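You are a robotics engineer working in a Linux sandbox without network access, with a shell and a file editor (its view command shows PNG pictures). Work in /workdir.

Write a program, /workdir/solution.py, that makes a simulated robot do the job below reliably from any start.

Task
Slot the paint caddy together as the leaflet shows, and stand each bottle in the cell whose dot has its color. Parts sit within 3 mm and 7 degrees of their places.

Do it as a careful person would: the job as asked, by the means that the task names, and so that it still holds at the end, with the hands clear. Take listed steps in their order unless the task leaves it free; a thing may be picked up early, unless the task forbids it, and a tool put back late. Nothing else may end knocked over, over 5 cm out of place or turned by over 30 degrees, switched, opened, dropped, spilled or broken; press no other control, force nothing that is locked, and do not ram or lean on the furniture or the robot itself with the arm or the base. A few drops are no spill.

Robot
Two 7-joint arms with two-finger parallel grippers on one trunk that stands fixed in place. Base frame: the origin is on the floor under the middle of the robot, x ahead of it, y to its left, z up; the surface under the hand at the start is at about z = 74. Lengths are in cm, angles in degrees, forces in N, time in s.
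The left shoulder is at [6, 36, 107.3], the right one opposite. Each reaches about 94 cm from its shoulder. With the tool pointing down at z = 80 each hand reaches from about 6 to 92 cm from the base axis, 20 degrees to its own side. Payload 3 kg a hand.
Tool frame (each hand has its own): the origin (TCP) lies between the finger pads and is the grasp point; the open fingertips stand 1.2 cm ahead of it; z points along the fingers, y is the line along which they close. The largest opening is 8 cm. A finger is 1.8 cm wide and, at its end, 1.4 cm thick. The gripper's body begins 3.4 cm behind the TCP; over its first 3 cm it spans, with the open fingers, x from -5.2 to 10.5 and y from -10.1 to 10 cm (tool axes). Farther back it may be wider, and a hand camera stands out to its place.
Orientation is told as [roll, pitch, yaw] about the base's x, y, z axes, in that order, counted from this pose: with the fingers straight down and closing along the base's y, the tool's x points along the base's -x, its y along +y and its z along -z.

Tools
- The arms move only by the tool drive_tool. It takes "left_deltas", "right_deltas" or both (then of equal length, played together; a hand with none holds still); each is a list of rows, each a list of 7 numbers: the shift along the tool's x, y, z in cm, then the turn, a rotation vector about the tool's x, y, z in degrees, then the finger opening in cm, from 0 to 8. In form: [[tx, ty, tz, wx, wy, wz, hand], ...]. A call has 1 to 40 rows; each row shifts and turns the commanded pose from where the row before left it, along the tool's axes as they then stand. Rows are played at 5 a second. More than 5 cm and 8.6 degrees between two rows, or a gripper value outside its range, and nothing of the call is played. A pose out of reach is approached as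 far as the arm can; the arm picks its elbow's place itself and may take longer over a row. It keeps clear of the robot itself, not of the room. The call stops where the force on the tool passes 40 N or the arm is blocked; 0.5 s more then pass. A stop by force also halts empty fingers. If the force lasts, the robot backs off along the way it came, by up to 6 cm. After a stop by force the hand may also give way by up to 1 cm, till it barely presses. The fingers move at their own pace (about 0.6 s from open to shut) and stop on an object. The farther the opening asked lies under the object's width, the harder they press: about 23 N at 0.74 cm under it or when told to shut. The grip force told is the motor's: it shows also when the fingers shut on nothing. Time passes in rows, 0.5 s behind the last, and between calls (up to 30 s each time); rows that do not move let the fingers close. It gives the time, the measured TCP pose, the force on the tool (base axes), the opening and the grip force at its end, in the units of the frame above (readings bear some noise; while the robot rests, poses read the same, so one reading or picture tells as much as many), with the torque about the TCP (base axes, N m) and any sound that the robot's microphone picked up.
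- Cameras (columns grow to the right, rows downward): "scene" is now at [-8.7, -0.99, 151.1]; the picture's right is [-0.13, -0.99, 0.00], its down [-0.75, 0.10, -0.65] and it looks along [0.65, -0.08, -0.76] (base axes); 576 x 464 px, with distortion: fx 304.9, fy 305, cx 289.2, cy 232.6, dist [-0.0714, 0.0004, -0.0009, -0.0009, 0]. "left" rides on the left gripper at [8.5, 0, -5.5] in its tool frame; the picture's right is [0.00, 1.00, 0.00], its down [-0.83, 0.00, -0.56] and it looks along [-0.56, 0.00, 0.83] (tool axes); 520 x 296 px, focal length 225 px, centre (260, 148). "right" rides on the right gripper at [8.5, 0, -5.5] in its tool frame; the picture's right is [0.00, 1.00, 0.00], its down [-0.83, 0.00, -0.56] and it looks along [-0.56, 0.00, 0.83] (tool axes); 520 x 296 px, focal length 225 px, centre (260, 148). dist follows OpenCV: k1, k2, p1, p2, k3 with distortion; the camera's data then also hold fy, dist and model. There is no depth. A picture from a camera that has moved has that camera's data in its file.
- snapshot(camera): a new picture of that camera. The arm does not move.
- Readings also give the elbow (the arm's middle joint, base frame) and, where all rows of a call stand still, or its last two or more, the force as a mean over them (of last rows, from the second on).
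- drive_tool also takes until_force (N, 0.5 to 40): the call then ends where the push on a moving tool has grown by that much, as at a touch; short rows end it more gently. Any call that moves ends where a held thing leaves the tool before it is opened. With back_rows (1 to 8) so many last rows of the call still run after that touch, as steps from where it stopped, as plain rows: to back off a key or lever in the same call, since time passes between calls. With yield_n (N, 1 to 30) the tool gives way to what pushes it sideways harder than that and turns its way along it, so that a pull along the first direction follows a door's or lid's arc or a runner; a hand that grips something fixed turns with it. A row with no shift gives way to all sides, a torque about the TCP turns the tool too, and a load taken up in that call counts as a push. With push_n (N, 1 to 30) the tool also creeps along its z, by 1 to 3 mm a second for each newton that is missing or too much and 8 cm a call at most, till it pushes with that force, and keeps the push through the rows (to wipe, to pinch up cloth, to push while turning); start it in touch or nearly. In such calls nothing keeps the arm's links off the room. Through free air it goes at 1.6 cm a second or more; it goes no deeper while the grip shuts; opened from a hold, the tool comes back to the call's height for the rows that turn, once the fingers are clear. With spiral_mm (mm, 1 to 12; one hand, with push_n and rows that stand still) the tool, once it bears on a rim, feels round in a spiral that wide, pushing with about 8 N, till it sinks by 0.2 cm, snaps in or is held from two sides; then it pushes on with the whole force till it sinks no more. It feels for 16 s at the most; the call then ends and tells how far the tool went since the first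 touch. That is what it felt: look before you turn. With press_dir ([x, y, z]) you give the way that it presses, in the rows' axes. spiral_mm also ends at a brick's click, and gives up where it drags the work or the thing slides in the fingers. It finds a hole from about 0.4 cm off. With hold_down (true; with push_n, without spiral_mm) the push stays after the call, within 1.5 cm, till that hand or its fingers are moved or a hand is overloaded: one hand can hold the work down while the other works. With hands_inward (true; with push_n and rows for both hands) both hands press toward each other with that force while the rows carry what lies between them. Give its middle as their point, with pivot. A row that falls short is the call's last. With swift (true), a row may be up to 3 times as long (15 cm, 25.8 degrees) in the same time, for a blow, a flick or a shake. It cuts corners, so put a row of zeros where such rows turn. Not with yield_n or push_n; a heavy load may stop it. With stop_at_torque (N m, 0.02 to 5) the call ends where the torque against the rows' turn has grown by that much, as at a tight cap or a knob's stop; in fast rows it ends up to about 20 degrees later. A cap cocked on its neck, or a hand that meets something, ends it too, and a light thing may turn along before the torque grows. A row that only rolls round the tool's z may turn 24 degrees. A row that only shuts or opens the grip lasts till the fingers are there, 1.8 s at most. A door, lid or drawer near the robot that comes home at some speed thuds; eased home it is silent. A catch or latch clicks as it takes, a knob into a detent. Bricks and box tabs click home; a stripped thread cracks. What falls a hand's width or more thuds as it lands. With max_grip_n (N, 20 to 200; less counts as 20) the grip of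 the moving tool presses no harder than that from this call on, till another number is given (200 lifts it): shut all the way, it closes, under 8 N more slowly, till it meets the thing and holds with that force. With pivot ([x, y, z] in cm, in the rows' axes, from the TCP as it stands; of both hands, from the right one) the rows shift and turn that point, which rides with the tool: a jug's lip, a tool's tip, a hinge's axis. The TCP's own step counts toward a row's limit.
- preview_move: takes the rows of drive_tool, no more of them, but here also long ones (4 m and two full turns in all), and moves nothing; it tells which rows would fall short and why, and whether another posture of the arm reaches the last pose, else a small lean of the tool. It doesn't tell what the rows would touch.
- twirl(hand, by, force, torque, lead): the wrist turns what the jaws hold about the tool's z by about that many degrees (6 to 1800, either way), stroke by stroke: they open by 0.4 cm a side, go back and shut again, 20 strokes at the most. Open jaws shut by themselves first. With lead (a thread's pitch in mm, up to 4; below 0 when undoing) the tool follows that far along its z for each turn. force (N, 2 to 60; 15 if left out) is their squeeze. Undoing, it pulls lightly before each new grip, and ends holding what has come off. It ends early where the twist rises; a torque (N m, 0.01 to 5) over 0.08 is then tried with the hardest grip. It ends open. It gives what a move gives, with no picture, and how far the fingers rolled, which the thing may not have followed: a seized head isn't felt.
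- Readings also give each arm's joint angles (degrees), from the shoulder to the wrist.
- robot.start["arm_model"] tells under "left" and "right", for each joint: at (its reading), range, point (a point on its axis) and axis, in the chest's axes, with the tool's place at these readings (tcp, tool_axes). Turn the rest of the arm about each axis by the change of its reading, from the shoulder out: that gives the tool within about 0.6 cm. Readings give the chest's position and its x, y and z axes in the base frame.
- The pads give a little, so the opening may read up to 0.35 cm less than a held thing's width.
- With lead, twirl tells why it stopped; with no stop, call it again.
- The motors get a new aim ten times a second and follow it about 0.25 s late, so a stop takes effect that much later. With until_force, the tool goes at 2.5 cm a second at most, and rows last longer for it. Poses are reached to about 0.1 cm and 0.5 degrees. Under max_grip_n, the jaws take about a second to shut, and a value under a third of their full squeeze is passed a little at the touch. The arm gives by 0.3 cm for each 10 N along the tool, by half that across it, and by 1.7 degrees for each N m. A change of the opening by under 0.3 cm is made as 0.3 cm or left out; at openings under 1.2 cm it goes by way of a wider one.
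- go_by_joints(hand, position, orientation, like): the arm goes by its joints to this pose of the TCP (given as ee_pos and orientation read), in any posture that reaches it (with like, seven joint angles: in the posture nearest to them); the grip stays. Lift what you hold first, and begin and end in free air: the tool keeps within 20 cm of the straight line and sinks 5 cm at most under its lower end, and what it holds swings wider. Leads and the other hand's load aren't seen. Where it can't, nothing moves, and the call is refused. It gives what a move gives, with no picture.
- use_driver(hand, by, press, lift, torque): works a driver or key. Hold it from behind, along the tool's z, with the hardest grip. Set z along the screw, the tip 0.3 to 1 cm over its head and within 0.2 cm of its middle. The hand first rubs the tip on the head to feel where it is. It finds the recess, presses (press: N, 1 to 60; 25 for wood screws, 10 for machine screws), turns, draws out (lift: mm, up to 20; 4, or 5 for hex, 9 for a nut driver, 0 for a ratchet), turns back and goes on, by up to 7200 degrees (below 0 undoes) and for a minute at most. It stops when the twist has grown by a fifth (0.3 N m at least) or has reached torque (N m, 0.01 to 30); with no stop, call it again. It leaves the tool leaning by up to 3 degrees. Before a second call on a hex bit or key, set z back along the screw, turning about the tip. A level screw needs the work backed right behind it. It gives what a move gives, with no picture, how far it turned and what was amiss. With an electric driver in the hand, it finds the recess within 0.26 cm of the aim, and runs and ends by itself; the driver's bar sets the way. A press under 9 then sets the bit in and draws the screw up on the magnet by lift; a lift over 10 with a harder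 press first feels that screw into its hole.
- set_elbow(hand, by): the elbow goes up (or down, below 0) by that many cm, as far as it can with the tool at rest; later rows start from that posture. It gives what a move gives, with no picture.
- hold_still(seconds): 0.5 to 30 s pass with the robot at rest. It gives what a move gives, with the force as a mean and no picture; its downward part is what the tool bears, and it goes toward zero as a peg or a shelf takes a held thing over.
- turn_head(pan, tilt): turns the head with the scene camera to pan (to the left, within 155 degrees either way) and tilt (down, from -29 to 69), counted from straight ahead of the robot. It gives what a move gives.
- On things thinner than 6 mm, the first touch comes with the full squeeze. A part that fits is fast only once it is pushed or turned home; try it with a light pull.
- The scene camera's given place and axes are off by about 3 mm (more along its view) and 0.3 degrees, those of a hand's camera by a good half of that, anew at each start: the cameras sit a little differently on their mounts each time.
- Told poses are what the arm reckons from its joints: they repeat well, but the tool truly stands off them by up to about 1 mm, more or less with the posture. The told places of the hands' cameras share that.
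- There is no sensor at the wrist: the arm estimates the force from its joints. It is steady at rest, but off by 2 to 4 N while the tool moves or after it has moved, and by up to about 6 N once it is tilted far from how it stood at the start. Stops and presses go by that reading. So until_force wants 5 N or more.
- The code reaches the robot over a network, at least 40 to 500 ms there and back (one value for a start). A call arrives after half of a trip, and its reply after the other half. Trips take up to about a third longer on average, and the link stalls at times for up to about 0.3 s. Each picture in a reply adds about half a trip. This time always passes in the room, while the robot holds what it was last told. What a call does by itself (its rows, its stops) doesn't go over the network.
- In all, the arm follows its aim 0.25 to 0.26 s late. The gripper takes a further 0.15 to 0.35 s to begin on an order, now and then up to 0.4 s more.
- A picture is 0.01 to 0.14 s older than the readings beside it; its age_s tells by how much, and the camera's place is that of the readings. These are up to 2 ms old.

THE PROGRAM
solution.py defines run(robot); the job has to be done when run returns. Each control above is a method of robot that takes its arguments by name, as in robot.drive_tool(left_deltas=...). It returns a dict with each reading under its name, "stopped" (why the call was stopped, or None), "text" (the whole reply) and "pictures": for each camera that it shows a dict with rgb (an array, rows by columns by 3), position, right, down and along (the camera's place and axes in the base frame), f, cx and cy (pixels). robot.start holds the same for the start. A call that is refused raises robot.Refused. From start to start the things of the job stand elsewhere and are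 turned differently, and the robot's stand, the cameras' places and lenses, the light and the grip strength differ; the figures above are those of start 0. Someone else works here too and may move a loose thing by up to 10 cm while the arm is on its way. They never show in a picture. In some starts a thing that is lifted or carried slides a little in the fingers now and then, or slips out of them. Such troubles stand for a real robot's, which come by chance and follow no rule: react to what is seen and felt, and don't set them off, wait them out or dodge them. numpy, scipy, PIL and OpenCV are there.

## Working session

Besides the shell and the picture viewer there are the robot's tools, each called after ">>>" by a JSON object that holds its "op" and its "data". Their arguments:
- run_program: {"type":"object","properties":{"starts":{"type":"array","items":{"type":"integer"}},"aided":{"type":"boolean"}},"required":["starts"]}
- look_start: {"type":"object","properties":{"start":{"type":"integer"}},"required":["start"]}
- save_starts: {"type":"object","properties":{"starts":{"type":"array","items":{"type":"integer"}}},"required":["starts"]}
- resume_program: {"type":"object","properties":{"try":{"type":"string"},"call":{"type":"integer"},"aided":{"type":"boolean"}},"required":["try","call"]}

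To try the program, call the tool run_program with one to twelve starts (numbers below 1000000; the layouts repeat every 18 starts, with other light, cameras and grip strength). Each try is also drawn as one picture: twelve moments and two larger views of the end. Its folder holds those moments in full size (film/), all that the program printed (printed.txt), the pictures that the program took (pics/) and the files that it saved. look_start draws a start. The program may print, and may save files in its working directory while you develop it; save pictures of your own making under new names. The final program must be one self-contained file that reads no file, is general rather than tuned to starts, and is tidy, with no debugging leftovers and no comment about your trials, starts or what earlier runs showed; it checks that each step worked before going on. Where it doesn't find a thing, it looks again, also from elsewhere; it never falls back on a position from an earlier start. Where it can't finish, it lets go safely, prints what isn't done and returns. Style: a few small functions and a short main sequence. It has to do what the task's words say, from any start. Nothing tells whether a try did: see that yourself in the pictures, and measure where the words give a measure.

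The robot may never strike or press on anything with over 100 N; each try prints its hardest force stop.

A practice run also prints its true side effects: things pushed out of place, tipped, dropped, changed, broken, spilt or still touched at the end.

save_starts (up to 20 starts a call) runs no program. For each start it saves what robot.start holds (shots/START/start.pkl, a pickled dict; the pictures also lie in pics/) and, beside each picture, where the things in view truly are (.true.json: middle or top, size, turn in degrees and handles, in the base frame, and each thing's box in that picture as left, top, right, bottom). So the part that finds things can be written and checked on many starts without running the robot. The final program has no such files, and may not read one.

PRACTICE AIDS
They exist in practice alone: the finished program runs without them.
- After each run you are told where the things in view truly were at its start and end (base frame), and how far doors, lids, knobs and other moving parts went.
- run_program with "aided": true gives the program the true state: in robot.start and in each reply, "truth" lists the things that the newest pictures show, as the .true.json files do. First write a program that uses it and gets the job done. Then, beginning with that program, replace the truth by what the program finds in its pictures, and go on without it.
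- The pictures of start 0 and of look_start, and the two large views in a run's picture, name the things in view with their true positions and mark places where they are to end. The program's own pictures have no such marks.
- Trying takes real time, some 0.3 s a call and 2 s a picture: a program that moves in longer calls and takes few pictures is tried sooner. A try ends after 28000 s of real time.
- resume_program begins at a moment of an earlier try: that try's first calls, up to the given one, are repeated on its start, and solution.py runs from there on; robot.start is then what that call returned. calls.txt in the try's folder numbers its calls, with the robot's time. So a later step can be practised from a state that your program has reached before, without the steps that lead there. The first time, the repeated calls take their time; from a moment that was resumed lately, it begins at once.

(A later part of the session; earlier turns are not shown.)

```bash
cd /workdir && ls dev && cat dev/build.sh && wc -l dev/p*.py && cat dev/x1.py
```

```text
base.py
build.sh
dbg.py
e1.py
e2.py
e3.py
e4.py
e5.py
e6.py
e7.py
e8.py
e9.py
ed.py
lib.py
mont.py
mounts.pkl
old
p1_geometry.py
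p2_shapes.py
p3_vision.py
p4_find.py
p5_hand.py
p6_bench.py
p7_plan.py
p8_steps.py
solution_020.py
sum.sh
t_bend.py
t_blur.py
t_find.py
t_first.py
t_gain.py
t_hp.py
t_m.py
t_meet.py
t_pass.py
t_pic.py
t_plan.py
t_rail.py
t_ring.py
t_s2.py
t_s3.py
t_s4.py
t_s5.py
t_stray.py
t_track.py
u.py
x1.py
x2.py
#!/bin/bash
# build.sh [experiment.py] : development build with the logging wrapper
cd /workdir; cat dev/p[0-9]*_*.py $@ dev/dbg.py > solution.py; python3 -m py_compile solution.py
  109 dev/p1_geometry.py
  185 dev/p2_shapes.py
  146 dev/p3_vision.py
  232 dev/p4_find.py
  192 dev/p5_hand.py
  248 dev/p6_bench.py
  233 dev/p7_plan.py
  309 dev/p8_steps.py
 1654 total


def DROPS(rng):
    when = lambda: rng.randint(1, 16) if rng.random() < 0.75 else rng.uniform(0.3, 0.95)
    return {('divider', rng.randint(1, 6)): when(), ('side', rng.randint(1, 2)) if rng.random() < 0.6 else ('handle', 1): when(), ('bottle', rng.randint(2, 9)): when()}
```

```bash
cd /workdir && cat dev/p5_hand.py dev/p6_bench.py
```

```text
# ---------------------------------------------------------------- the hands

def shell(*spans, step):
    """Points on the faces of a box."""
    points = block(*spans, step=step)
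    return points[np.any(np.isclose(points[..., None], np.array(spans)), (1, 2))]


BODY = np.vstack([shell(*box, step=0.7) for box in (
    ((-1.8, 1.8), (-10, 10), (-6, -3.4)), ((-3, 3), (-10, 10), (-10, -6)), ((-5.2, -2.8), (-1.6, 1.6), (-8.3, -4.2)),
    ((3, 8), (-1.5, 1.5), (-10, -6.4)), ((7.6, 11), (-2.2, 2.2), (-8.3, -4.8)), ((-6, 6), (-6, 6), (-14, -11)))])
JAW = np.vstack([shell(*box, step=0.4) for box in (
    ((-0.9, 0.9), (0, 1.4), (-0.6, 1.2)), ((-1, 1), (0.5, 2.1), (-2, -0.6)), ((-1.2, 1.2), (0.5, 2.8), (-3.4, -2)))])


def hand_cloud(opening):
    return np.vstack([BODY] + [(JAW + Y * opening / 2) * (1, sign, 1) for sign in (1, -1)])


def tool(x, y, z, yaw=0.0, pitch=0.0):
    return flat(x, y, z, yaw) @ spin(Y, pitch) @ DOWN


class Relief:
    """A map of how high some things reach, widened and raised by each of three margins."""

    def __init__(self, things, ground=MAT):
        heights = np.full(PLAN.shape[:2], ground, np.float32)
        for cloud in (thing.cloud for thing in things):
            np.maximum.at(heights, self.cells(cloud), cloud[:, 2])
        discs = {m: cv2.getStructuringElement(cv2.MORPH_ELLIPSE, (2 * round(m / CELL) + 1,) * 2) for m in (0.2, 0.6, 1.6)}
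        self.maps = {margin: cv2.dilate(heights, disc) + margin for margin, disc in discs.items()}

    @staticmethod
    def cells(points):
        return tuple(np.clip((points[:, :2] - PLAN[0, 0, :2]) / CELL + 0.5, 0, np.subtract(PLAN.shape[:2], 1)).astype(int).T)

    def lift(self, points, margin):
        """How far the points have to rise to keep that margin."""
        return (self.maps[margin][self.cells(points)] - points[:, 2]).max()

    def crowding(self, points):
        """A cost for coming near the things; infinite for touching them."""
        if self.lift(points, 0.2) > 0:
            return np.inf
        return 2 * np.clip(self.lift(points, 0.6), 0, 1) + 0.5 * np.clip(self.lift(points, 1.6), 0, 1)


class Hand:
    """One arm with its gripper and camera."""

    def __init__(self, robot, side):
        self.robot, self.side, self.sign = robot, side, 1 if side == 'left' else -1
        self.reply, self.opening, self.mount, self.gain = robot.start, 8.0, np.eye(4), 1.0
        self.pose, self.failed, self.stuck = self.measured, [], False
        self.load, self.taken, self.change, self.origin = None, None, None, None
        joint = self.reply['arm_model'][side]['point'][0]
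        self.shoulder = self.reply['chest position'] + joint @ np.array(self.reply['chest axes'])

    @property
    def measured(self):
        T = np.eye(4)
        T[:3, :3] = Rotation.from_euler('xyz', self.reply[self.side + '_orientation'], degrees=True).as_matrix()
        return shifted(T @ DOWN, self.reply[self.side + '_ee_pos'])

    @property
    def width(self):
        return self.reply[self.side + '_width']

    @property
    def joints(self):
        return self.reply[self.side + '_joint angles']

    @property
    def held(self):
        return Thing(self.load.shape, self.pose @ self.load.pose)

    def angles(self, T):
        """A tool pose's tilt as a rotation vector, its yaw, and the yaw in the middle of the wrist's range."""
        tilt = unit(np.cross(T[:3, 2], Z)) * np.degrees(np.arccos(np.clip(-T[2, 2], -1, 1)))
        way = T[:3, 3] - self.shoulder
        middle = np.degrees(np.arctan2(way[1], way[0])) - 45 * self.sign
        return tilt, middle + (yaw_of(pose(turn=-tilt) @ T @ DOWN) - middle + 180) % 360 - 180, middle

    def stretch(self, T, rise=8):
        """How far the wrist is from the shoulder at a tool pose, or on rising from it."""
        arms = T[:3, 3] - 21 * T[:3, 2] + np.outer((0, rise), Z) - self.shoulder
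        return np.hypot(arms @ T[:3, 2], norm(np.cross(arms, T[:3, 2])) - 8.8).max()

    def bend(self, T):
        """About how far the fingers point below the line of the forearm at a tool pose."""
        out = unit((T[:3, 3] - self.shoulder) * (1, 1, 0))
        lean = np.arctan2(T[:3, 2] @ out, -T[2, 2])
        arm = T[:3, 3] - 21 * T[:3, 2] - 8.8 * (np.cos(lean) * out + np.sin(lean) * Z) - self.shoulder
        corner = np.arccos(min((arm @ arm + 39.3 ** 2 - 32.7 ** 2) / (2 * 39.3 * norm(arm)), 1))
        return 78 - np.degrees(lean + corner - np.arcsin(arm[2] / norm(arm)))

    def effort(self, T):
        """A cost for reaching a tool pose: higher where that has gone wrong before, infinite out of reach."""
        stretch, bend, (_, yaw, middle) = self.stretch(T), self.bend(T), self.angles(T)
        if not 30 < stretch < 71.5 or abs(yaw - middle) > 148 or bend < -23:
            return np.inf
        doubts = sum(np.abs(T - failed)[:3, :3].max() < 0.15 and norm((T - failed)[:3, 3]) < 2 for failed in self.failed)
        return (max(stretch - 66, 0) ** 2 / 8 + stretch / 50 + max(25 - bend, 0) / 8 + ((yaw - middle) / 150) ** 2
                + 8 * T[2, 1] ** 2 + 3 * doubts)

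    def within_reach(self, T):
        """A tool pose, leant outward as far as it takes to reach it."""
        axis = unit(np.cross(T[:3, 3] - self.shoulder, Z)) @ T[:3, :3]
        poses = [T @ spin(axis, lean) for lean in range(0, 31, 3)]
        return next((T for T in poses if self.stretch(T, 0) < 70.5), poses[-1])

    def order(self, control, **arguments):
        try:
            self.reply = control(**arguments)
        except self.robot.Refused as refusal:
            self.pose = self.measured
            raise Trouble(f'the {self.side} arm refused a move') from refusal

    def drive(self, rows, **options):
        """Plays rows and tells why they were cut short, if they were."""
        for k in range(0, len(rows), 40):
            part = [[float(v) for v in (*row, self.opening)] for row in rows[k:k + 40]]
            self.order(self.robot.drive_tool, **{self.side + '_deltas': part}, **options)
            if self.reply['stopped']:
                self.pose = self.measured
                break
        if self.load and self.width < 0.15:
            name, self.load = self.load.shape.name, None
            raise Trouble(f'the {name} slipped out of the fingers')
        return self.reply['stopped']

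    def move(self, *goals, step=4.0, until_force=None):
        """Goes straight from goal to goal. With until_force, tells whether a touch ended the move."""
        rows = []
        for goal in goals:
            shift, turn = goal[:3, 3] - self.pose[:3, 3], turn_of(inv(self.pose) @ goal)
            count = int(np.ceil(max(norm(shift) / step, norm(turn) / max(2 * step, 3), 1e-3)))
            rows += [np.r_[shift @ (self.pose @ pose(turn=turn * k / count))[:3, :3], turn] / count for k in range(count)]
            self.pose = goal
        if until_force and self.drive(rows, until_force=until_force):
            return True
        if not until_force and self.drive(rows + [np.zeros(6)] * 2):
            raise Trouble(f'the {self.side} hand was stopped on its way')
        if norm(self.measured[:3, 3] - self.pose[:3, 3]) > 1.5:
            self.pose, self.stuck = self.measured, True
            raise Trouble(f'the {self.side} hand did not get where it should')
        return False

    def travel(self, goal, relief):
        """Goes up, across and down to a goal, clear of what the relief holds; a load goes low and slowly."""
        a, b = (np.r_[T[:3, 3], np.hstack(self.angles(T)[:2])] for T in (self.pose, goal))
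        count = int(max(norm((b - a)[:2]) / 3, norm((b - a)[3:]) / 7)) + 2
        path = [pose(s[:3], s[3:6]) @ spin(Z, s[6]) @ DOWN for s in np.linspace(a, b, count)]
        points = np.vstack([hand_cloud(max(self.opening, self.width))] + ([self.load.cloud] if self.load else []))
        needs = [T[2, 3] + relief.lift(apply(T, points), 1.6) for T in path]
        needs = maximum_filter1d(needs, 3) + 0.8 if self.load else np.full(count, max(needs))
        arch = np.minimum(np.maximum.accumulate(needs), np.maximum.accumulate(needs[::-1])[::-1])
        heights = np.maximum(arch, np.linspace(a[2], b[2], count))
        path = [self.within_reach(shifted(T, Z * (z - T[2, 3]))) for T, z in zip(path, heights)]
        for leg in np.array_split(path + [goal], int(norm((b - a)[3:]) / 50) + 1):
            self.raise_elbow()
            self.move(*leg, step=self.load.shape.pace if self.load else 4)

    def raise_elbow(self):
        """Brings the elbow back up once it has swung aside, toward the wall or the other arm."""
        axis = unit(self.pose[:3, 3] - 21 * self.pose[:3, 2] - self.shoulder)
        aside, elbow = unit(np.cross(axis, Z)), self.reply[self.side + '_elbow'] - self.shoulder
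        if abs(elbow @ aside) > 0.25 * elbow @ np.cross(aside, axis):
            self.order(self.robot.set_elbow, hand=self.side, by=30)

    def unwind(self, relief):
        """Brings an empty arm that is stuck, or whose joints have wound up, back to an easy posture."""
        if (self.stuck or abs(self.joints[2]) > 55 or abs(self.joints[4]) > 100) and not self.load:
            goal = tool(59, 30 * self.sign, 110)
            with suppress(Trouble):
                self.travel(goal, relief)
            note('  unwind', self.side, self.joints, self.pose[:3, 3])  # DEV
            self.order(self.robot.go_by_joints, hand=self.side, position=goal[:3, 3].tolist(),
                       orientation=[0, 0, 0], like=[5, 0, 0, 120, 0, 60, 5])
            self.pose, self.stuck = self.measured, False

    def grip(self, opening):
        self.opening = opening
        self.drive([np.zeros(6)])

    def look(self):
        view = View(self.robot.snapshot(camera=self.side)['pictures'][self.side], self.mount, self.gain, self.width)
        self.pose = view.tool
        return view


# ---------------------------------------------------------------- what is known of the table

# Where the hands look from: which hand, the tool's place from the base's middle, its height, yaw and pitch.
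OVER_TABLE = ((0, -4, 2, 100, 0, -10), (0, 0, 24, 100, 75, 0), (0, -4, 27, 100, 0, 0), (0, 0, 32, 100, -80, 0),
              (1, -12, 0, 104, 0, 10), (1, 2, -4, 100, 90, 0), (1, -12, -22, 104, 0, 10), (1, 4, -24, 104, 0, 0),
              (1, 4, -42, 104, 0, 0), (1, -10, -42, 104, 0, 10))
# The shapes to search for, and whether they lie.
STANCES = (HANDLE, False), (DIVIDER, False), (SIDE, False), (BOTTLE, False), (BOTTLE, True)


class Bench:
    """The caddy as far as it is built, the parts that are still loose, and the two hands."""

    def __init__(self, robot):
        self.hands = Hand(robot, 'left'), Hand(robot, 'right')
        self.base, self.home, self.dots, self.area = None, np.zeros(3), None, None
        self.loose, self.filled, self.racks, self.phantoms = [], [], [], []
        self.first_views, self.known = {}, False
        self.seats = ([Thing(DIVIDER, flat(0, y, -GROOVE)) for y in SLOTS[::-1]]
                      + [Thing(SIDE, flat(x, 0, 0, 90)) for x in (PITCH, -PITCH)] + [Thing(HANDLE, flat(0, 0, 0, 90))]
                      + [Thing(BOTTLE, flat(x, y, 0)) for x, y in CELLS])

    def seated(self, seat):
        return Thing(seat.shape, self.base @ seat.pose)

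    def caddy(self, *but):
        return [Thing(BASE, self.base)] + [self.seated(seat) for seat in self.filled if seat not in but]

    def things(self, *but):
        return self.caddy(*but) + [thing for thing in self.racks + self.loose if thing not in but]

    def obstacles(self, *but):
        return self.things(*but) + [Thing(LEAFLET, pose(self.home))]

    def open_seats(self, shape=None):
        return [seat for seat in self.seats if seat not in self.filled and shape in (None, seat.shape)]

    def missing(self, shape=None):
        about = self.loose + [hand.load for hand in self.hands if hand.load]
        return len(self.open_seats(shape)) - sum(shape in (None, thing.shape) for thing in about)

    def inside(self, point):
        """How far a point lies inside the rectangle that the parts on the mat took up at first."""
        return np.min(np.minimum(point[..., :2] - self.area[0], self.area[1] - point[..., :2]), -1)

    def relief(self, *but):
        """The heights of all else, where a part whose place is not known may be anywhere."""
        if not self.known:
            return Relief([], FLOOR + HANDLE.height)
        lost = [FLOOR + shape.height for shape, _ in STANCES if self.missing(shape) > 0]
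        return Relief(self.obstacles(*but), max(lost, default=MAT))

    def other(self, hand):
        return self.hands[hand is self.hands[0]]

    def park(self, hand):
        goal = tool(41, self.home[1] + 45 * hand.sign, 108)
        if norm(hand.pose[:3, 3] - goal[:3, 3]) > 1:
            hand.unwind(self.relief())
            hand.travel(goal, self.relief())

    def call(self, hand, goal):
        """Brings a hand to a goal, with the other one out of the way."""
        self.park(self.other(hand))
        hand.unwind(self.relief())
        hand.travel(goal, self.relief())

    def look_from(self, hand, x, y, z, yaw=0.0, pitch=0.0):
        """A view from a place told from where the base was at first, or from as near to it as the arm comes."""
        goal = tool(self.home[0] + x, self.home[1] + y, z, 0, pitch)
        middle = hand.angles(goal)[2]
        goal = tool(*goal[:3, 3], np.clip(yaw, middle - 140, middle + 140), pitch)
        while hand.stretch(goal) > 69:
            goal = shifted(goal, unit(hand.shoulder - goal[:3, 3]) * (1, 1, 0))
        self.call(hand, goal)
        return hand.look()

    def locate(self):
        """Finds the base from high up, and on it how each camera sits on its hand and how sharp it is."""
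        for x in (46, 58, 36):
            for hand in self.hands:
                hand.travel(tool(x, 24 * hand.sign, 112), self.relief())
            share = self.find_caddy([hand.look() for hand in self.hands])
            note('base', rel(self.base), share)  # DEV
            if share > 0.5:
                break
        else:
            raise Trouble('the base was not found')
        self.home = self.base[:3, 3]
        for hand in self.hands[::-1]:
            views = [self.look_from(hand, -6, 0, 96, yaw) for yaw in (70 * hand.sign, -80 * hand.sign, 0)]
            hand.gain = np.clip(0.85 / np.mean([view.sharpness for view in views]), 1, 1.6) ** 1.3
            level = flat(*self.base[:2, 3], FLOOR, yaw_of(self.base))
            self.base, share = fit([Thing(BASE, level)], views, [1, 1, 0, 0, 0, 3], spans=(6, 4, 2.5, 1.5, 1.5), mount=True)
            if share < 0.5:
                raise Trouble('the base was not seen clearly')
            hand.mount = inv(views[0].told) @ views[0].pose
            note('mount', rel(hand.mount), hand.gain, 'base', rel(self.base), share)  # DEV
        self.dots = dot_tints(self.base, views)

    def survey(self):
        """Looks over the table, checks what is built and finds the other parts; if need be from elsewhere too."""
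        self.known, views, earlier = False, [], []
        if self.dots is None:
            self.locate()
        for shift in (0, 5, -4):
            more = [self.look_from(self.hands[k], x + shift, y - shift, *rest) for k, x, y, *rest in OVER_TABLE]
            views, earlier = views + more, earlier + self.first_views.get(shift, [None] * len(more))
            dump(self, views, earlier)  # DEV
            self.take_stock(views, earlier)
            if self.area is None:
                self.first_views[shift] = more
            if not self.missing():
                break
        self.known = True
        if self.area is None:
            feet = np.vstack([thing.cloud for thing in self.things() if thing.upright and thing.pose[2, 3] > MAT - 0.4])
            self.area = feet[:, :2].min(0), feet[:, :2].max(0)
            self.racks = [Thing(Rack(thing.shape), flat(*thing.pose[:2, 3], MAT, yaw_of(thing.pose)))
                          for thing in self.loose if thing.shape is not BOTTLE]

    def take_stock(self, views, earlier):
        """Forgets the parts that are no longer where they were, and searches for them."""
        self.find_caddy(views)
        seen = [(settle if thing.fallen else refine)(thing, views, self.things(thing)) for thing in self.loose]
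        note('loose', ' '.join('%s%.2f' % (t.shape.name[0], s) for s, t in seen))  # DEV
        self.loose = [thing for sure, thing in seen if sure > 0.34]
        self.search(views, earlier)
        self.find_caddy(views)
        self.follow_caddy(views, self.loose)
        seen, missing = {seat: self.in_seat(seat, views) for seat in self.filled}, self.missing()
        note('seats', ' '.join('%s%.2f' % ('' if self.sits(t, seat) else '!' + str(rel(inv(self.seated(seat).pose) @ t.pose)), s) for seat, (s, t) in seen.items()))  # DEV
        for seat, (sure, thing) in seen.items():
            if sure < 0.22:
                self.filled.remove(seat)
            elif not self.sits(thing, seat) and not self.locked(seat):
                self.filled.remove(seat)
                self.loose.append(thing)
        if self.missing() > missing:
            self.search(views, earlier)
        self.match_paints(views)

    def find_caddy(self, views):
        """Finds the caddy where it was, or else anywhere. Gives the share of its outline that shows."""
        def fitted(base):
            parts = [Thing(BASE, base)] + [Thing(seat.shape, base @ seat.pose) for seat in self.filled]
            return fit(parts, views, [1, 1, 0.1, 0, 0, 3], self.loose, spans=(6, 4, 2, 1.5))

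        results = [(None, -1) if self.base is None else fitted(self.base)]
        if results[0][1] < 0.5:
            results += [fitted(T) for level in (FLOOR, FLOOR + SIDE.height) for T in guesses(BASE, views, (), level, False)]
        base, share = max(results, key=lambda result: result[1])
        self.base = base if share > 0.25 or self.base is None else self.base
        note('find_caddy', self.base[:3, 3], ' '.join('%.2f' % r[1] for r in results))  # DEV
        return share

    def in_seat(self, seat, views):
        """How surely the views show a part in or just over a seat, and the part where they show it."""
        if seat.shape is BOTTLE:
            moves = shifts(block((-0.3, 0.3), (-0.3, 0.3), (0, 0), step=0.15))
        else:
            rises, leans = np.arange(0, 1.7, 0.2), range(-9, 10, 3) if seat.shape is DIVIDER else [0]
            moves = np.array([pose(Z * (a + b) / 2, (lean, np.degrees((a - b) / seat.shape.length), 0))
                              for a, b, lean in itertools.product(rises, rises, leans)])
        costs = 0.08 * moves[:, 2, 3] + 0.2 * np.abs(moves[:, 2, 1])
        sure, thing = scan(self.seated(seat), views, moves, self.things(seat), costs)
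        return sure, Thing(thing.shape, thing.pose, fallen=True)

    def locked(self, seat):
        """Whether other parts in the caddy keep this one from being taken out."""
        return any(other.shape is not DIVIDER and (seat.shape is DIVIDER or other.shape is BOTTLE) for other in self.filled)

    def search(self, views, earlier):
        """Finds the missing parts on the table, and once the work has begun also wherever they may have fallen."""
        def on_level(level, shape, lying):
            found = candidates(shape, self.missing(shape) + (14 if level == MAT else 4), views, self.things(), level, lying)
            return [(sure - 0.04 - 0.1 * lying, thing) for sure, thing in found
                    if shape is BOTTLE or abs(thing.middle[0] - self.home[0]) < 17]

        def wanted():
            return ((shape, lying) for shape, lying in STANCES if self.missing(shape) > 0)

        doubtful, least = [], 0.39 - 0.003 * len(views)
        for stance in wanted():
            found = on_level(MAT, *stance)
            self.accept(found, 0.48 if self.racks else least)
            doubtful += found
        if self.missing() and self.racks:
            sketches = [Sketch(view, self.things(), before) for view, before in zip(views, earlier)]
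            lines = lines_in(sketches, lambda points: (self.inside(points) > -14)
                             & (points[:, 2] - MAT < np.maximum(18 + 3 * self.inside(points), 4)))
            found = [self.in_seat(seat, views) for seat in self.open_seats() if self.missing(seat.shape) > 0]
            found += [result for shape, lying in wanted() if not lying for result in strays(shape, sketches, lines, self.things())]
            self.accept(found, 0.55)
            found += [result for stance in wanted() for level in (FLOOR, FLOOR + NOTCH, FLOOR + SIDE.height)
                      for result in on_level(level, *stance)]
            self.accept(found + doubtful, least)

    def doubt(self, thing):
        """How much less a find counts: if a closer look did not bear it out before, or if it rests on nothing known."""
        ground = MAT if not self.racks or self.inside(thing.middle) > -8 else TABLE
        floats = thing.cloud[:, 2].min() > ground + 0.5 and all(
            other.shape.gap(apply(inv(other.pose), thing.cloud[::3])).min() > 0.7 for other in self.things())
        return 0.15 * floats + 0.1 * sum(overlap(thing, [phantom]) for phantom in self.phantoms)

    def accept(self, found, least):
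        """Adds the surest of some finds to the loose parts."""
        found = sorted(((sure - self.doubt(thing), thing) for sure, thing in found), key=lambda result: -result[0])
        took = []  # DEV
        for sure, thing in found:
            if sure > least and self.missing(thing.shape) > 0 and not overlap(thing, self.things()):
                self.loose.append(thing)
                took.append(thing)  # DEV
                if self.racks: note('  found', thing.shape.name, '%.2f' % sure, thing.middle - self.home, thing.pose[:3, 2], thing.pose[:3, 1], true_error(thing))  # DEV
        note('accept', found and found[0][1].shape.name, ' '.join('%s%.2f' % ('*' * (t in took), s) for s, t in found[:len(took) + 3]))  # DEV

    def match_paints(self, views):
        """Gives each loose bottle the open cell whose dot is most like its paint."""
        tints = {thing: paint(thing, views, self.things(thing)) for thing in self.loose if thing.shape is BOTTLE}
        bottles, seats = [thing for thing in tints if tints[thing] is not None], self.open_seats(BOTTLE)
        if bottles:
            dots = self.dots[[self.seats[-len(CELLS):].index(seat) for seat in seats]]
            unlike = norm(np.array([tints[bottle][:4] for bottle in bottles])[:, None] - dots)
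            for i, j in zip(*linear_sum_assignment(unlike ** 2)):
                bottles[i].seat = seats[j]
            note('paints', [(self.seats.index(b.seat) - 9, *(b.middle - self.base[:3, 3])[:2].round().astype(int).tolist()) for b in bottles], unlike[linear_sum_assignment(unlike ** 2)])  # DEV
        for thing, seat in itertools.product(list(self.loose), self.open_seats()):
            if thing.shape is seat.shape and (thing.shape is not BOTTLE or thing.seat is seat) and self.sits(thing, seat):
                self.loose.remove(thing)
                self.filled.append(seat)

    def sits(self, thing, seat):
        """Whether a thing is home in a seat."""
        T = inv(self.seated(seat).pose) @ thing.pose
        if thing.shape is BOTTLE:
            return norm(T[:2, 3]) < 1 and abs(T[2, 3]) < 0.5 and T[2, 2] > 0.99
        return norm(T[:3, 3]) < 0.3 and abs(T[2, 0]) * thing.shape.length < 0.4 and min(abs(T[0, 0]), T[2, 2]) > 0.996

    def follow_caddy(self, views, others):
        """Corrects the caddy's pose by some views."""
        self.base = flat(*self.base[:2, 3], FLOOR, yaw_of(self.base))
        T, share = fit(self.caddy(), views, [0.4, 0.4, 0.12, 0.15, 0.15, 1], others)
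        note('  caddy', rel(inv(self.base) @ T), '%.2f n %d' % (share, fit.n))  # DEV
        if share < 0.3:
            raise Trouble('the caddy is not where it was')
        self.base = T
```

```bash
cd /workdir && cat dev/p7_plan.py
```

```text
# ---------------------------------------------------------------- planning a grip

# A grip: the tool's pose in a thing's frame, the width held, the room to spare on the way in,
# and how much deeper the fingers go if they meet nothing.
Grip = namedtuple('Grip', 'cost pose width slack sink', defaults=[0.0])
Plan = namedtuple('Plan', 'cost hand grip start goal')
SPOTS = {BOTTLE: [0], DIVIDER: [0, 2.2, -2.2], SIDE: [0, 4.4, -4.4, 8.8, -8.8], HANDLE: [0, 4.5, -4.5]}
TILTS, FLIPS = range(-48, 49, 12), (np.eye(4), spin(Z, 180))


def top_grips(shape, spots=()):
    """The ways to hold a thing by its top."""
    depth, width = (0.6, 2.5) if shape is BOTTLE else (0.8, THICK)
    return [Grip(abs(x) / 5 + (tilt / 20) ** 2, pose((x, 0, shape.height - depth), Y * tilt) @ DOWN, width, 2.0)
            for x in (*SPOTS[shape], *spots) for tilt in TILTS]


def tight_grips(shape):
    """The ways to hold a thing by its top, with those for where there is little room for the fingers."""
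    grips = top_grips(shape, (4.6, -4.6) if shape is DIVIDER else ())
    return grips + [Grip(grip.cost + 4 + 4 * rise, shifted(grip.pose, Z * rise), grip.width, 1.0, rise)
                    for grip in grips if grip.pose[2, 2] < -0.97 for rise in (0, 0.7, 1.4)]


def body_grips(heights, tilts, flips):
    """Ways to hold a bottle by its body, with the wrist leaning toward the cap by tilt."""
    return [Grip(abs(height - 4.2) / 2 + (tilt / 20) ** 2, pose(Z * height, Y * (tilt + 90)) @ flip @ pose(-0.35 * Z), 3.4, 1.4)
            for height in heights for tilt in tilts for flip in flips]


def stray_grips(shape):
    """The ways to hold a plate other than by its top: by two edges, or by its faces from an end or from below."""
    height = 1.6 if shape is HANDLE else shape.height
    spots = {DIVIDER: (2.2, 4.6, -2.2, -4.6), SIDE: (0, 4.4, 8.8, -4.4, -8.8), HANDLE: (0, 2, -2)}[shape]
    across = [(abs(x) / 5, pose((x, 0, shape.height - height / 2), X * 90) @ flip) for x in spots for flip in FLIPS]
    slack = 0.9 if shape is HANDLE else min(7.9 - height, 2)
    grips = [Grip(cost + 2 + abs(roll) / 4, T @ spin(X, roll) @ pose(Z * (height * abs(roll) / 115 - 1.25)), height, 0.9, 0.8)
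             for cost, T in across for roll in (0, 6, -6, 12, -12)]
    grips += [Grip(cost + (tilt / 20) ** 2, T @ spin(Y, tilt) @ pose(-0.4 * Z), height, slack) for cost, T in across for tilt in TILTS[::2]]
    rims = [(shape.length / 5, pose((shape.length / 2 - 0.8, 0, 3.2), Y * -90))] + [(abs(x) / 5, pose((x, 0, 0.8))) for x in SPOTS[shape]]
    return grips + [Grip(cost + (tilt / 20) ** 2, T @ spin(Y, tilt) @ flip, THICK, 2.0) for cost, T in rims for tilt in TILTS[::2] for flip in FLIPS]


def alike(shape, T):
    """The poses in which a thing looks the same."""
    return [T @ spin(Z, yaw) for yaw in range(0, 360, 180 if shape is not BOTTLE else 30 if T[2, 2] > 0.9 else 10)]


def starts_of(thing):
    """The poses in which a thing can be taken; a standing plate may be pulled a little askew, at a cost."""
    top = pose(Z * thing.shape.height)
    leans = (0, 4, -4, 7, -7, 10, -10) if thing.upright and thing.shape is not BOTTLE else (0,)
    return [(abs(lean), T @ top @ spin(X, lean) @ inv(top)) for T in alike(thing.shape, thing.pose) for lean in leans]


def way_out(T):
    """The steepest way along which open fingers at a tool pose slide off what lies between them."""
    return unit(Z - T[2, 1] * T[:3, 1])


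def movable(bench, but):
    return [thing for thing in bench.loose if thing.shape is BOTTLE and thing.upright and thing is not but]


def cost_of(choice):
    return choice[0]


class Room:
    """The room that a hand has to move one thing. Standing bottles can be set aside, at a cost."""

    def __init__(self, bench, thing):
        self.fixed = Relief(bench.obstacles(thing, *movable(bench, thing)), min(MAT, thing.cloud[:, 2].min()))
        self.bottles = Relief(movable(bench, thing), TABLE - 2)

    def cheapest(self, hand, grip, poses, slack):
        """Of a thing's poses, which come with costs, the one in which the hand holds it most easily."""
        best, cloud = (np.inf, None), hand_cloud(grip.width + slack)
        downward = [(cost + hand.effort(T @ grip.pose), T) for cost, T in poses if (T @ grip.pose)[2, 2] < -0.5]
        for cost, T in sorted(downward, key=cost_of):
            if cost >= best[0]:
                break
            points = apply(T @ grip.pose, cloud)
            cost += self.fixed.crowding(points) + (8 if self.bottles.lift(points, 0.6) > 0 else self.bottles.crowding(points))
            best = min(best, (cost, T), key=cost_of)
        return best


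def fits(shape, grip):
    """Whether the hand's body keeps off the thing that it holds."""
    return shape.gap(apply(grip.pose, BODY)).min() > 0.4


def plan(bench, thing, grips, goals):
    """The cheapest way to take a thing to one of the goals, which come with costs."""
    room, starts, best = Room(bench, thing), starts_of(thing), Plan(np.inf, None, None, None, None)
    for grip, hand in itertools.product(sorted(grips, key=cost_of), bench.hands):
        if grip.cost < best.cost and fits(thing.shape, grip):
            pick, start = room.cheapest(hand, grip, starts, grip.slack)
            if grip.cost + pick < best.cost:
                put, goal = room.cheapest(hand, grip, goals, 0.6)
                best = min(best, Plan(grip.cost + pick + put, hand, grip, start, goal), key=cost_of)
    if best.hand is None:
        raise NoWay(f'no hand can move the {thing.shape.name} as it should')
    return best


def meeting(bench, relief, shape, first, second):
    """The best pose in the air, with its cost, at which a plate passes from one plan's hand to another's."""
    a, b = first.grip.pose[:3, 2], second.grip.pose[:3, 2]
    between = frames((first.grip.pose + second.grip.pose)[None, :3, 3] / 2, a + b, a - b)[0]
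    points = np.vstack([shape.cloud[::9]] + [apply(way.grip.pose, BODY[::5]) for way in (first, second)])
    best = np.inf, None
    for x, y, yaw, pitch in itertools.product((-9, 0, 8), (24, 12, 0), (0, 30, -30), (0, 18)):
        T = tool(bench.home[0] + x, bench.home[1] + y, MAT, 0, pitch) @ spin(Z, -yaw - 90 - 90 * first.hand.sign) @ inv(between)
        rise = relief.lift(apply(T, points), 1.6) + 2
        T = shifted(T, Z * rise)
        best = min(best, (rise / 5 + sum(way.hand.effort(T @ way.grip.pose) for way in (first, second)), T), key=cost_of)
    return best


def plan_passing(bench, plate):
    """Plans for one hand to pick a fallen plate up somehow, and for the other to take its top and rack it."""
    shape, room, relief, best = plate.shape, Room(bench, plate), bench.relief(plate), (np.inf,)
    starts, goals, wide = starts_of(plate), resting_goals(bench, plate), (4.6, -4.6) if shape is DIVIDER else ()
    firsts = [Plan(grip.cost + cost, hand, grip, start, None) for grip in stray_grips(shape) if fits(shape, grip)
              for hand in bench.hands for cost, start in [room.cheapest(hand, grip, starts, grip.slack)]]
    seconds = [Plan(grip.cost + cost, hand, grip, None, goal) for top in top_grips(shape, wide) for flip in FLIPS
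               for grip in [top._replace(pose=top.pose @ flip)] if fits(shape, grip)
               for hand in bench.hands for cost, goal in [room.cheapest(hand, grip, goals, 0.6)]]
    pairs = [(a.cost + b.cost, a, b) for a in firsts for b in seconds if a.hand is not b.hand and a.cost + b.cost < np.inf]
    near = cKDTree(hand_cloud(4))
    for cost, first, second in sorted(pairs, key=cost_of):
        if cost + 8 > best[0]:
            break
        gap = near.query(apply(inv(first.grip.pose) @ second.grip.pose, hand_cloud(2.6)[::3]), distance_upper_bound=3)[0].min()
        if gap > 2:
            extra, T = meeting(bench, relief, shape, first, second)
            best = min(best, (cost + extra, first._replace(goal=T), second._replace(start=T)), key=cost_of)
    if best[0] == np.inf:
        raise NoWay(f'no hand can pick the fallen {shape.name} up')
    return best[1:]


def in_the_way(bench, thing, way):
    """The loose bottles that the hand would touch where it takes or leaves a thing."""
    points = np.vstack([apply(T @ way.grip.pose, hand_cloud(way.grip.width + slack))
                        for T, slack in ((way.start, way.grip.slack), (way.goal, 0.6))])
    return [bottle for bottle in movable(bench, thing) if Relief([bottle], TABLE - 2).lift(points, 0.6) > 0]


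def free_spots(bench, thing, count):
    """Roomy places on the mat, with costs, best where both hands reach. The plates need room round the caddy."""
    offsets = grid(np.arange(-16, 17, 2.0), np.arange(-40, 41, 2.0), [0]).reshape(-1, 3)
    free = np.abs(offsets[:, 1]) > 23 if bench.open_seats(HANDLE) else (np.abs(offsets[:, 1]) > 17) | (offsets[:, 0] < -11)
    spots = bench.base[:3, 3] + offsets[free]
    spots = spots[bench.inside(spots) > 1]
    room = norm(np.vstack([other.cloud[::7] for other in bench.things(thing)])[:, None, :2] - spots[:, :2]).min(0)
    reach = np.max([norm((spots - hand.shoulder)[:, :2]) for hand in bench.hands], 0)
    costs = (np.maximum(12 - room, 0) + np.maximum(7 - bench.inside(spots), 0) / 2 + norm(spots - thing.middle) / 20
             + 8 * (thing.fallen and thing.upright) * (reach > 76))
    chosen = []
    for k in np.argsort(costs):
        if room[k] > 4 and len(chosen) < count and all(norm(spots[k] - spots[j]) > 3 for j in chosen):
            chosen.append(k)
    return [(costs[k], flat(*spots[k, :2], MAT)) for k in chosen]


def rack_spots(bench, plate):
    """The places in empty racks, with costs. A plate that is too long for a rack sticks out at one end."""
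    for rack in bench.racks:
        others, short = Relief(bench.obstacles(plate, rack), TABLE - 2), rack.shape.plate.length < plate.shape.length
        for T in (rack.pose @ pose(X * x) for x in ((-2.3, 2.3) if short else (0,))):
            if others.lift(apply(T, plate.shape.cloud), 0.6) < 0:
                yield norm(rack.middle - plate.middle) / 20 + 2 * (rack.shape.plate is not plate.shape) + 3 * short, T


def resting_goals(bench, thing):
    """Where a thing can stand till it is needed: a bottle on the mat, a plate in an empty rack."""
    spots = free_spots(bench, thing, 6) if thing.shape is BOTTLE else rack_spots(bench, thing)
    return [(cost, T) for cost, spot in spots for T in alike(thing.shape, spot)]


def seat_goals(bench, seat):
    """The poses in which a thing may be let go in its seat; a bottle may slide the last bit down its cell."""
    drops = (0, 0.7, 1.4, 2.1) if seat.shape is BOTTLE else (0,)
    return [(drop, shifted(T, Z * drop)) for T in alike(seat.shape, bench.seated(seat).pose) for drop in drops]


def plan_standing(bench, bottle):
    """Plans to stand a bottle up with the hand aslant; where there is no room for that, to lay it in the open."""
    slanted = body_grips([6.5], [40, 45], FLIPS[:1])
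    if bench.inside(bottle.middle) > 4:
        with suppress(NoWay):
            return plan(bench, bottle, slanted, resting_goals(bench, bottle))
    others = Relief(bench.obstacles(bottle))
    goals = [(cost, T @ LYING) for cost, spot in free_spots(bench, bottle, 4) for T in alike(BOTTLE, spot)]
    goals = [(cost + min(hand.effort(T @ slanted[0].pose) for hand in bench.hands)
              + others.crowding(apply(T @ slanted[0].pose, BODY)), T) for cost, T in goals]
    grips = body_grips([4.2, 1.8, 6.5], TILTS, FLIPS)
    return plan(bench, bottle, grips + [Grip(grip.cost + 5, grip.pose @ pose(-0.8 * Z), grip.width, 1.0, 0.8) for grip in grips], goals)


def plan_drag(bench, thing):
    """Plans for a fingertip to draw a thing that cannot be gripped where it lies into the open."""
    if np.abs(thing.pose[2, ::2]).max() > 0.6 or BASE.gap(apply(inv(bench.base), thing.cloud)).min() < -0.35:
        raise NoWay(f'the {thing.shape.name} does not lie flat')
    others = bench.things(thing)
    raised, room = Relief(others, TABLE - 2), Relief(bench.obstacles(thing))
    near = cKDTree(np.vstack([other.cloud[::5] for other in others if other.middle[2] + other.shape.height / 2 > thing.cloud[:, 2].min()])[:, :2])
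    spot = thing.shape.height * 0.4 * Z if thing.shape is not DIVIDER else 2.4 * Z
    cloud, centre, best = thing.cloud[::3], apply(thing.pose, spot), Plan(np.inf, None, None, None, None)
    top = thing.cloud[norm((thing.cloud - centre)[:, :2]) < 1.4, 2].max()
    give, before = max(raised.lift(cloud, 0.2), 0.2) + 0.15, np.minimum(near.query(cloud[:, :2])[0], 8).mean()
    for way in ring(1, 24):
        path = list(itertools.takewhile(lambda by: raised.lift(cloud + by, 0.2) < give and bench.inside(centre + by) > 2,
                                        np.arange(1, 22)[:, None] * way))
        for k, by in enumerate(path):
            gain = np.minimum(near.query((cloud + by)[:, :2])[0], 8).mean() - before
            cost = k / 10 - 3 * gain + 6 * (raised.lift(cloud + by, 0.2) > -0.5)
            if gain > 0.3 and cost < best.cost:
                for hand, yaw, tilt in itertools.product(bench.hands, range(0, 360, 30), (0, 20)):
                    tips = flat(*centre[:2], top + 0.1, yaw) @ spin(Y, -tilt) @ DOWN @ pose(-1.2 * Z - X * 0.9 * (tilt > 0))
                    extra = tilt / 10 + max(hand.effort(T) for T in (tips, shifted(tips, by))) / 4
                    if cost + extra < best.cost:
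                        points = apply(tips, BODY)
                        extra += max(room.crowding(points + share * by - share * Z * (top - MAT - THICK) * (thing.shape is not BOTTLE)) for share in np.linspace(0, 1, 6))
                        best = min(best, Plan(cost + extra, hand, None, tips, shifted(tips, by)), key=cost_of)
    if best.hand is None:
        raise NoWay(f'the {thing.shape.name} cannot be drawn into the open')
    return best
```

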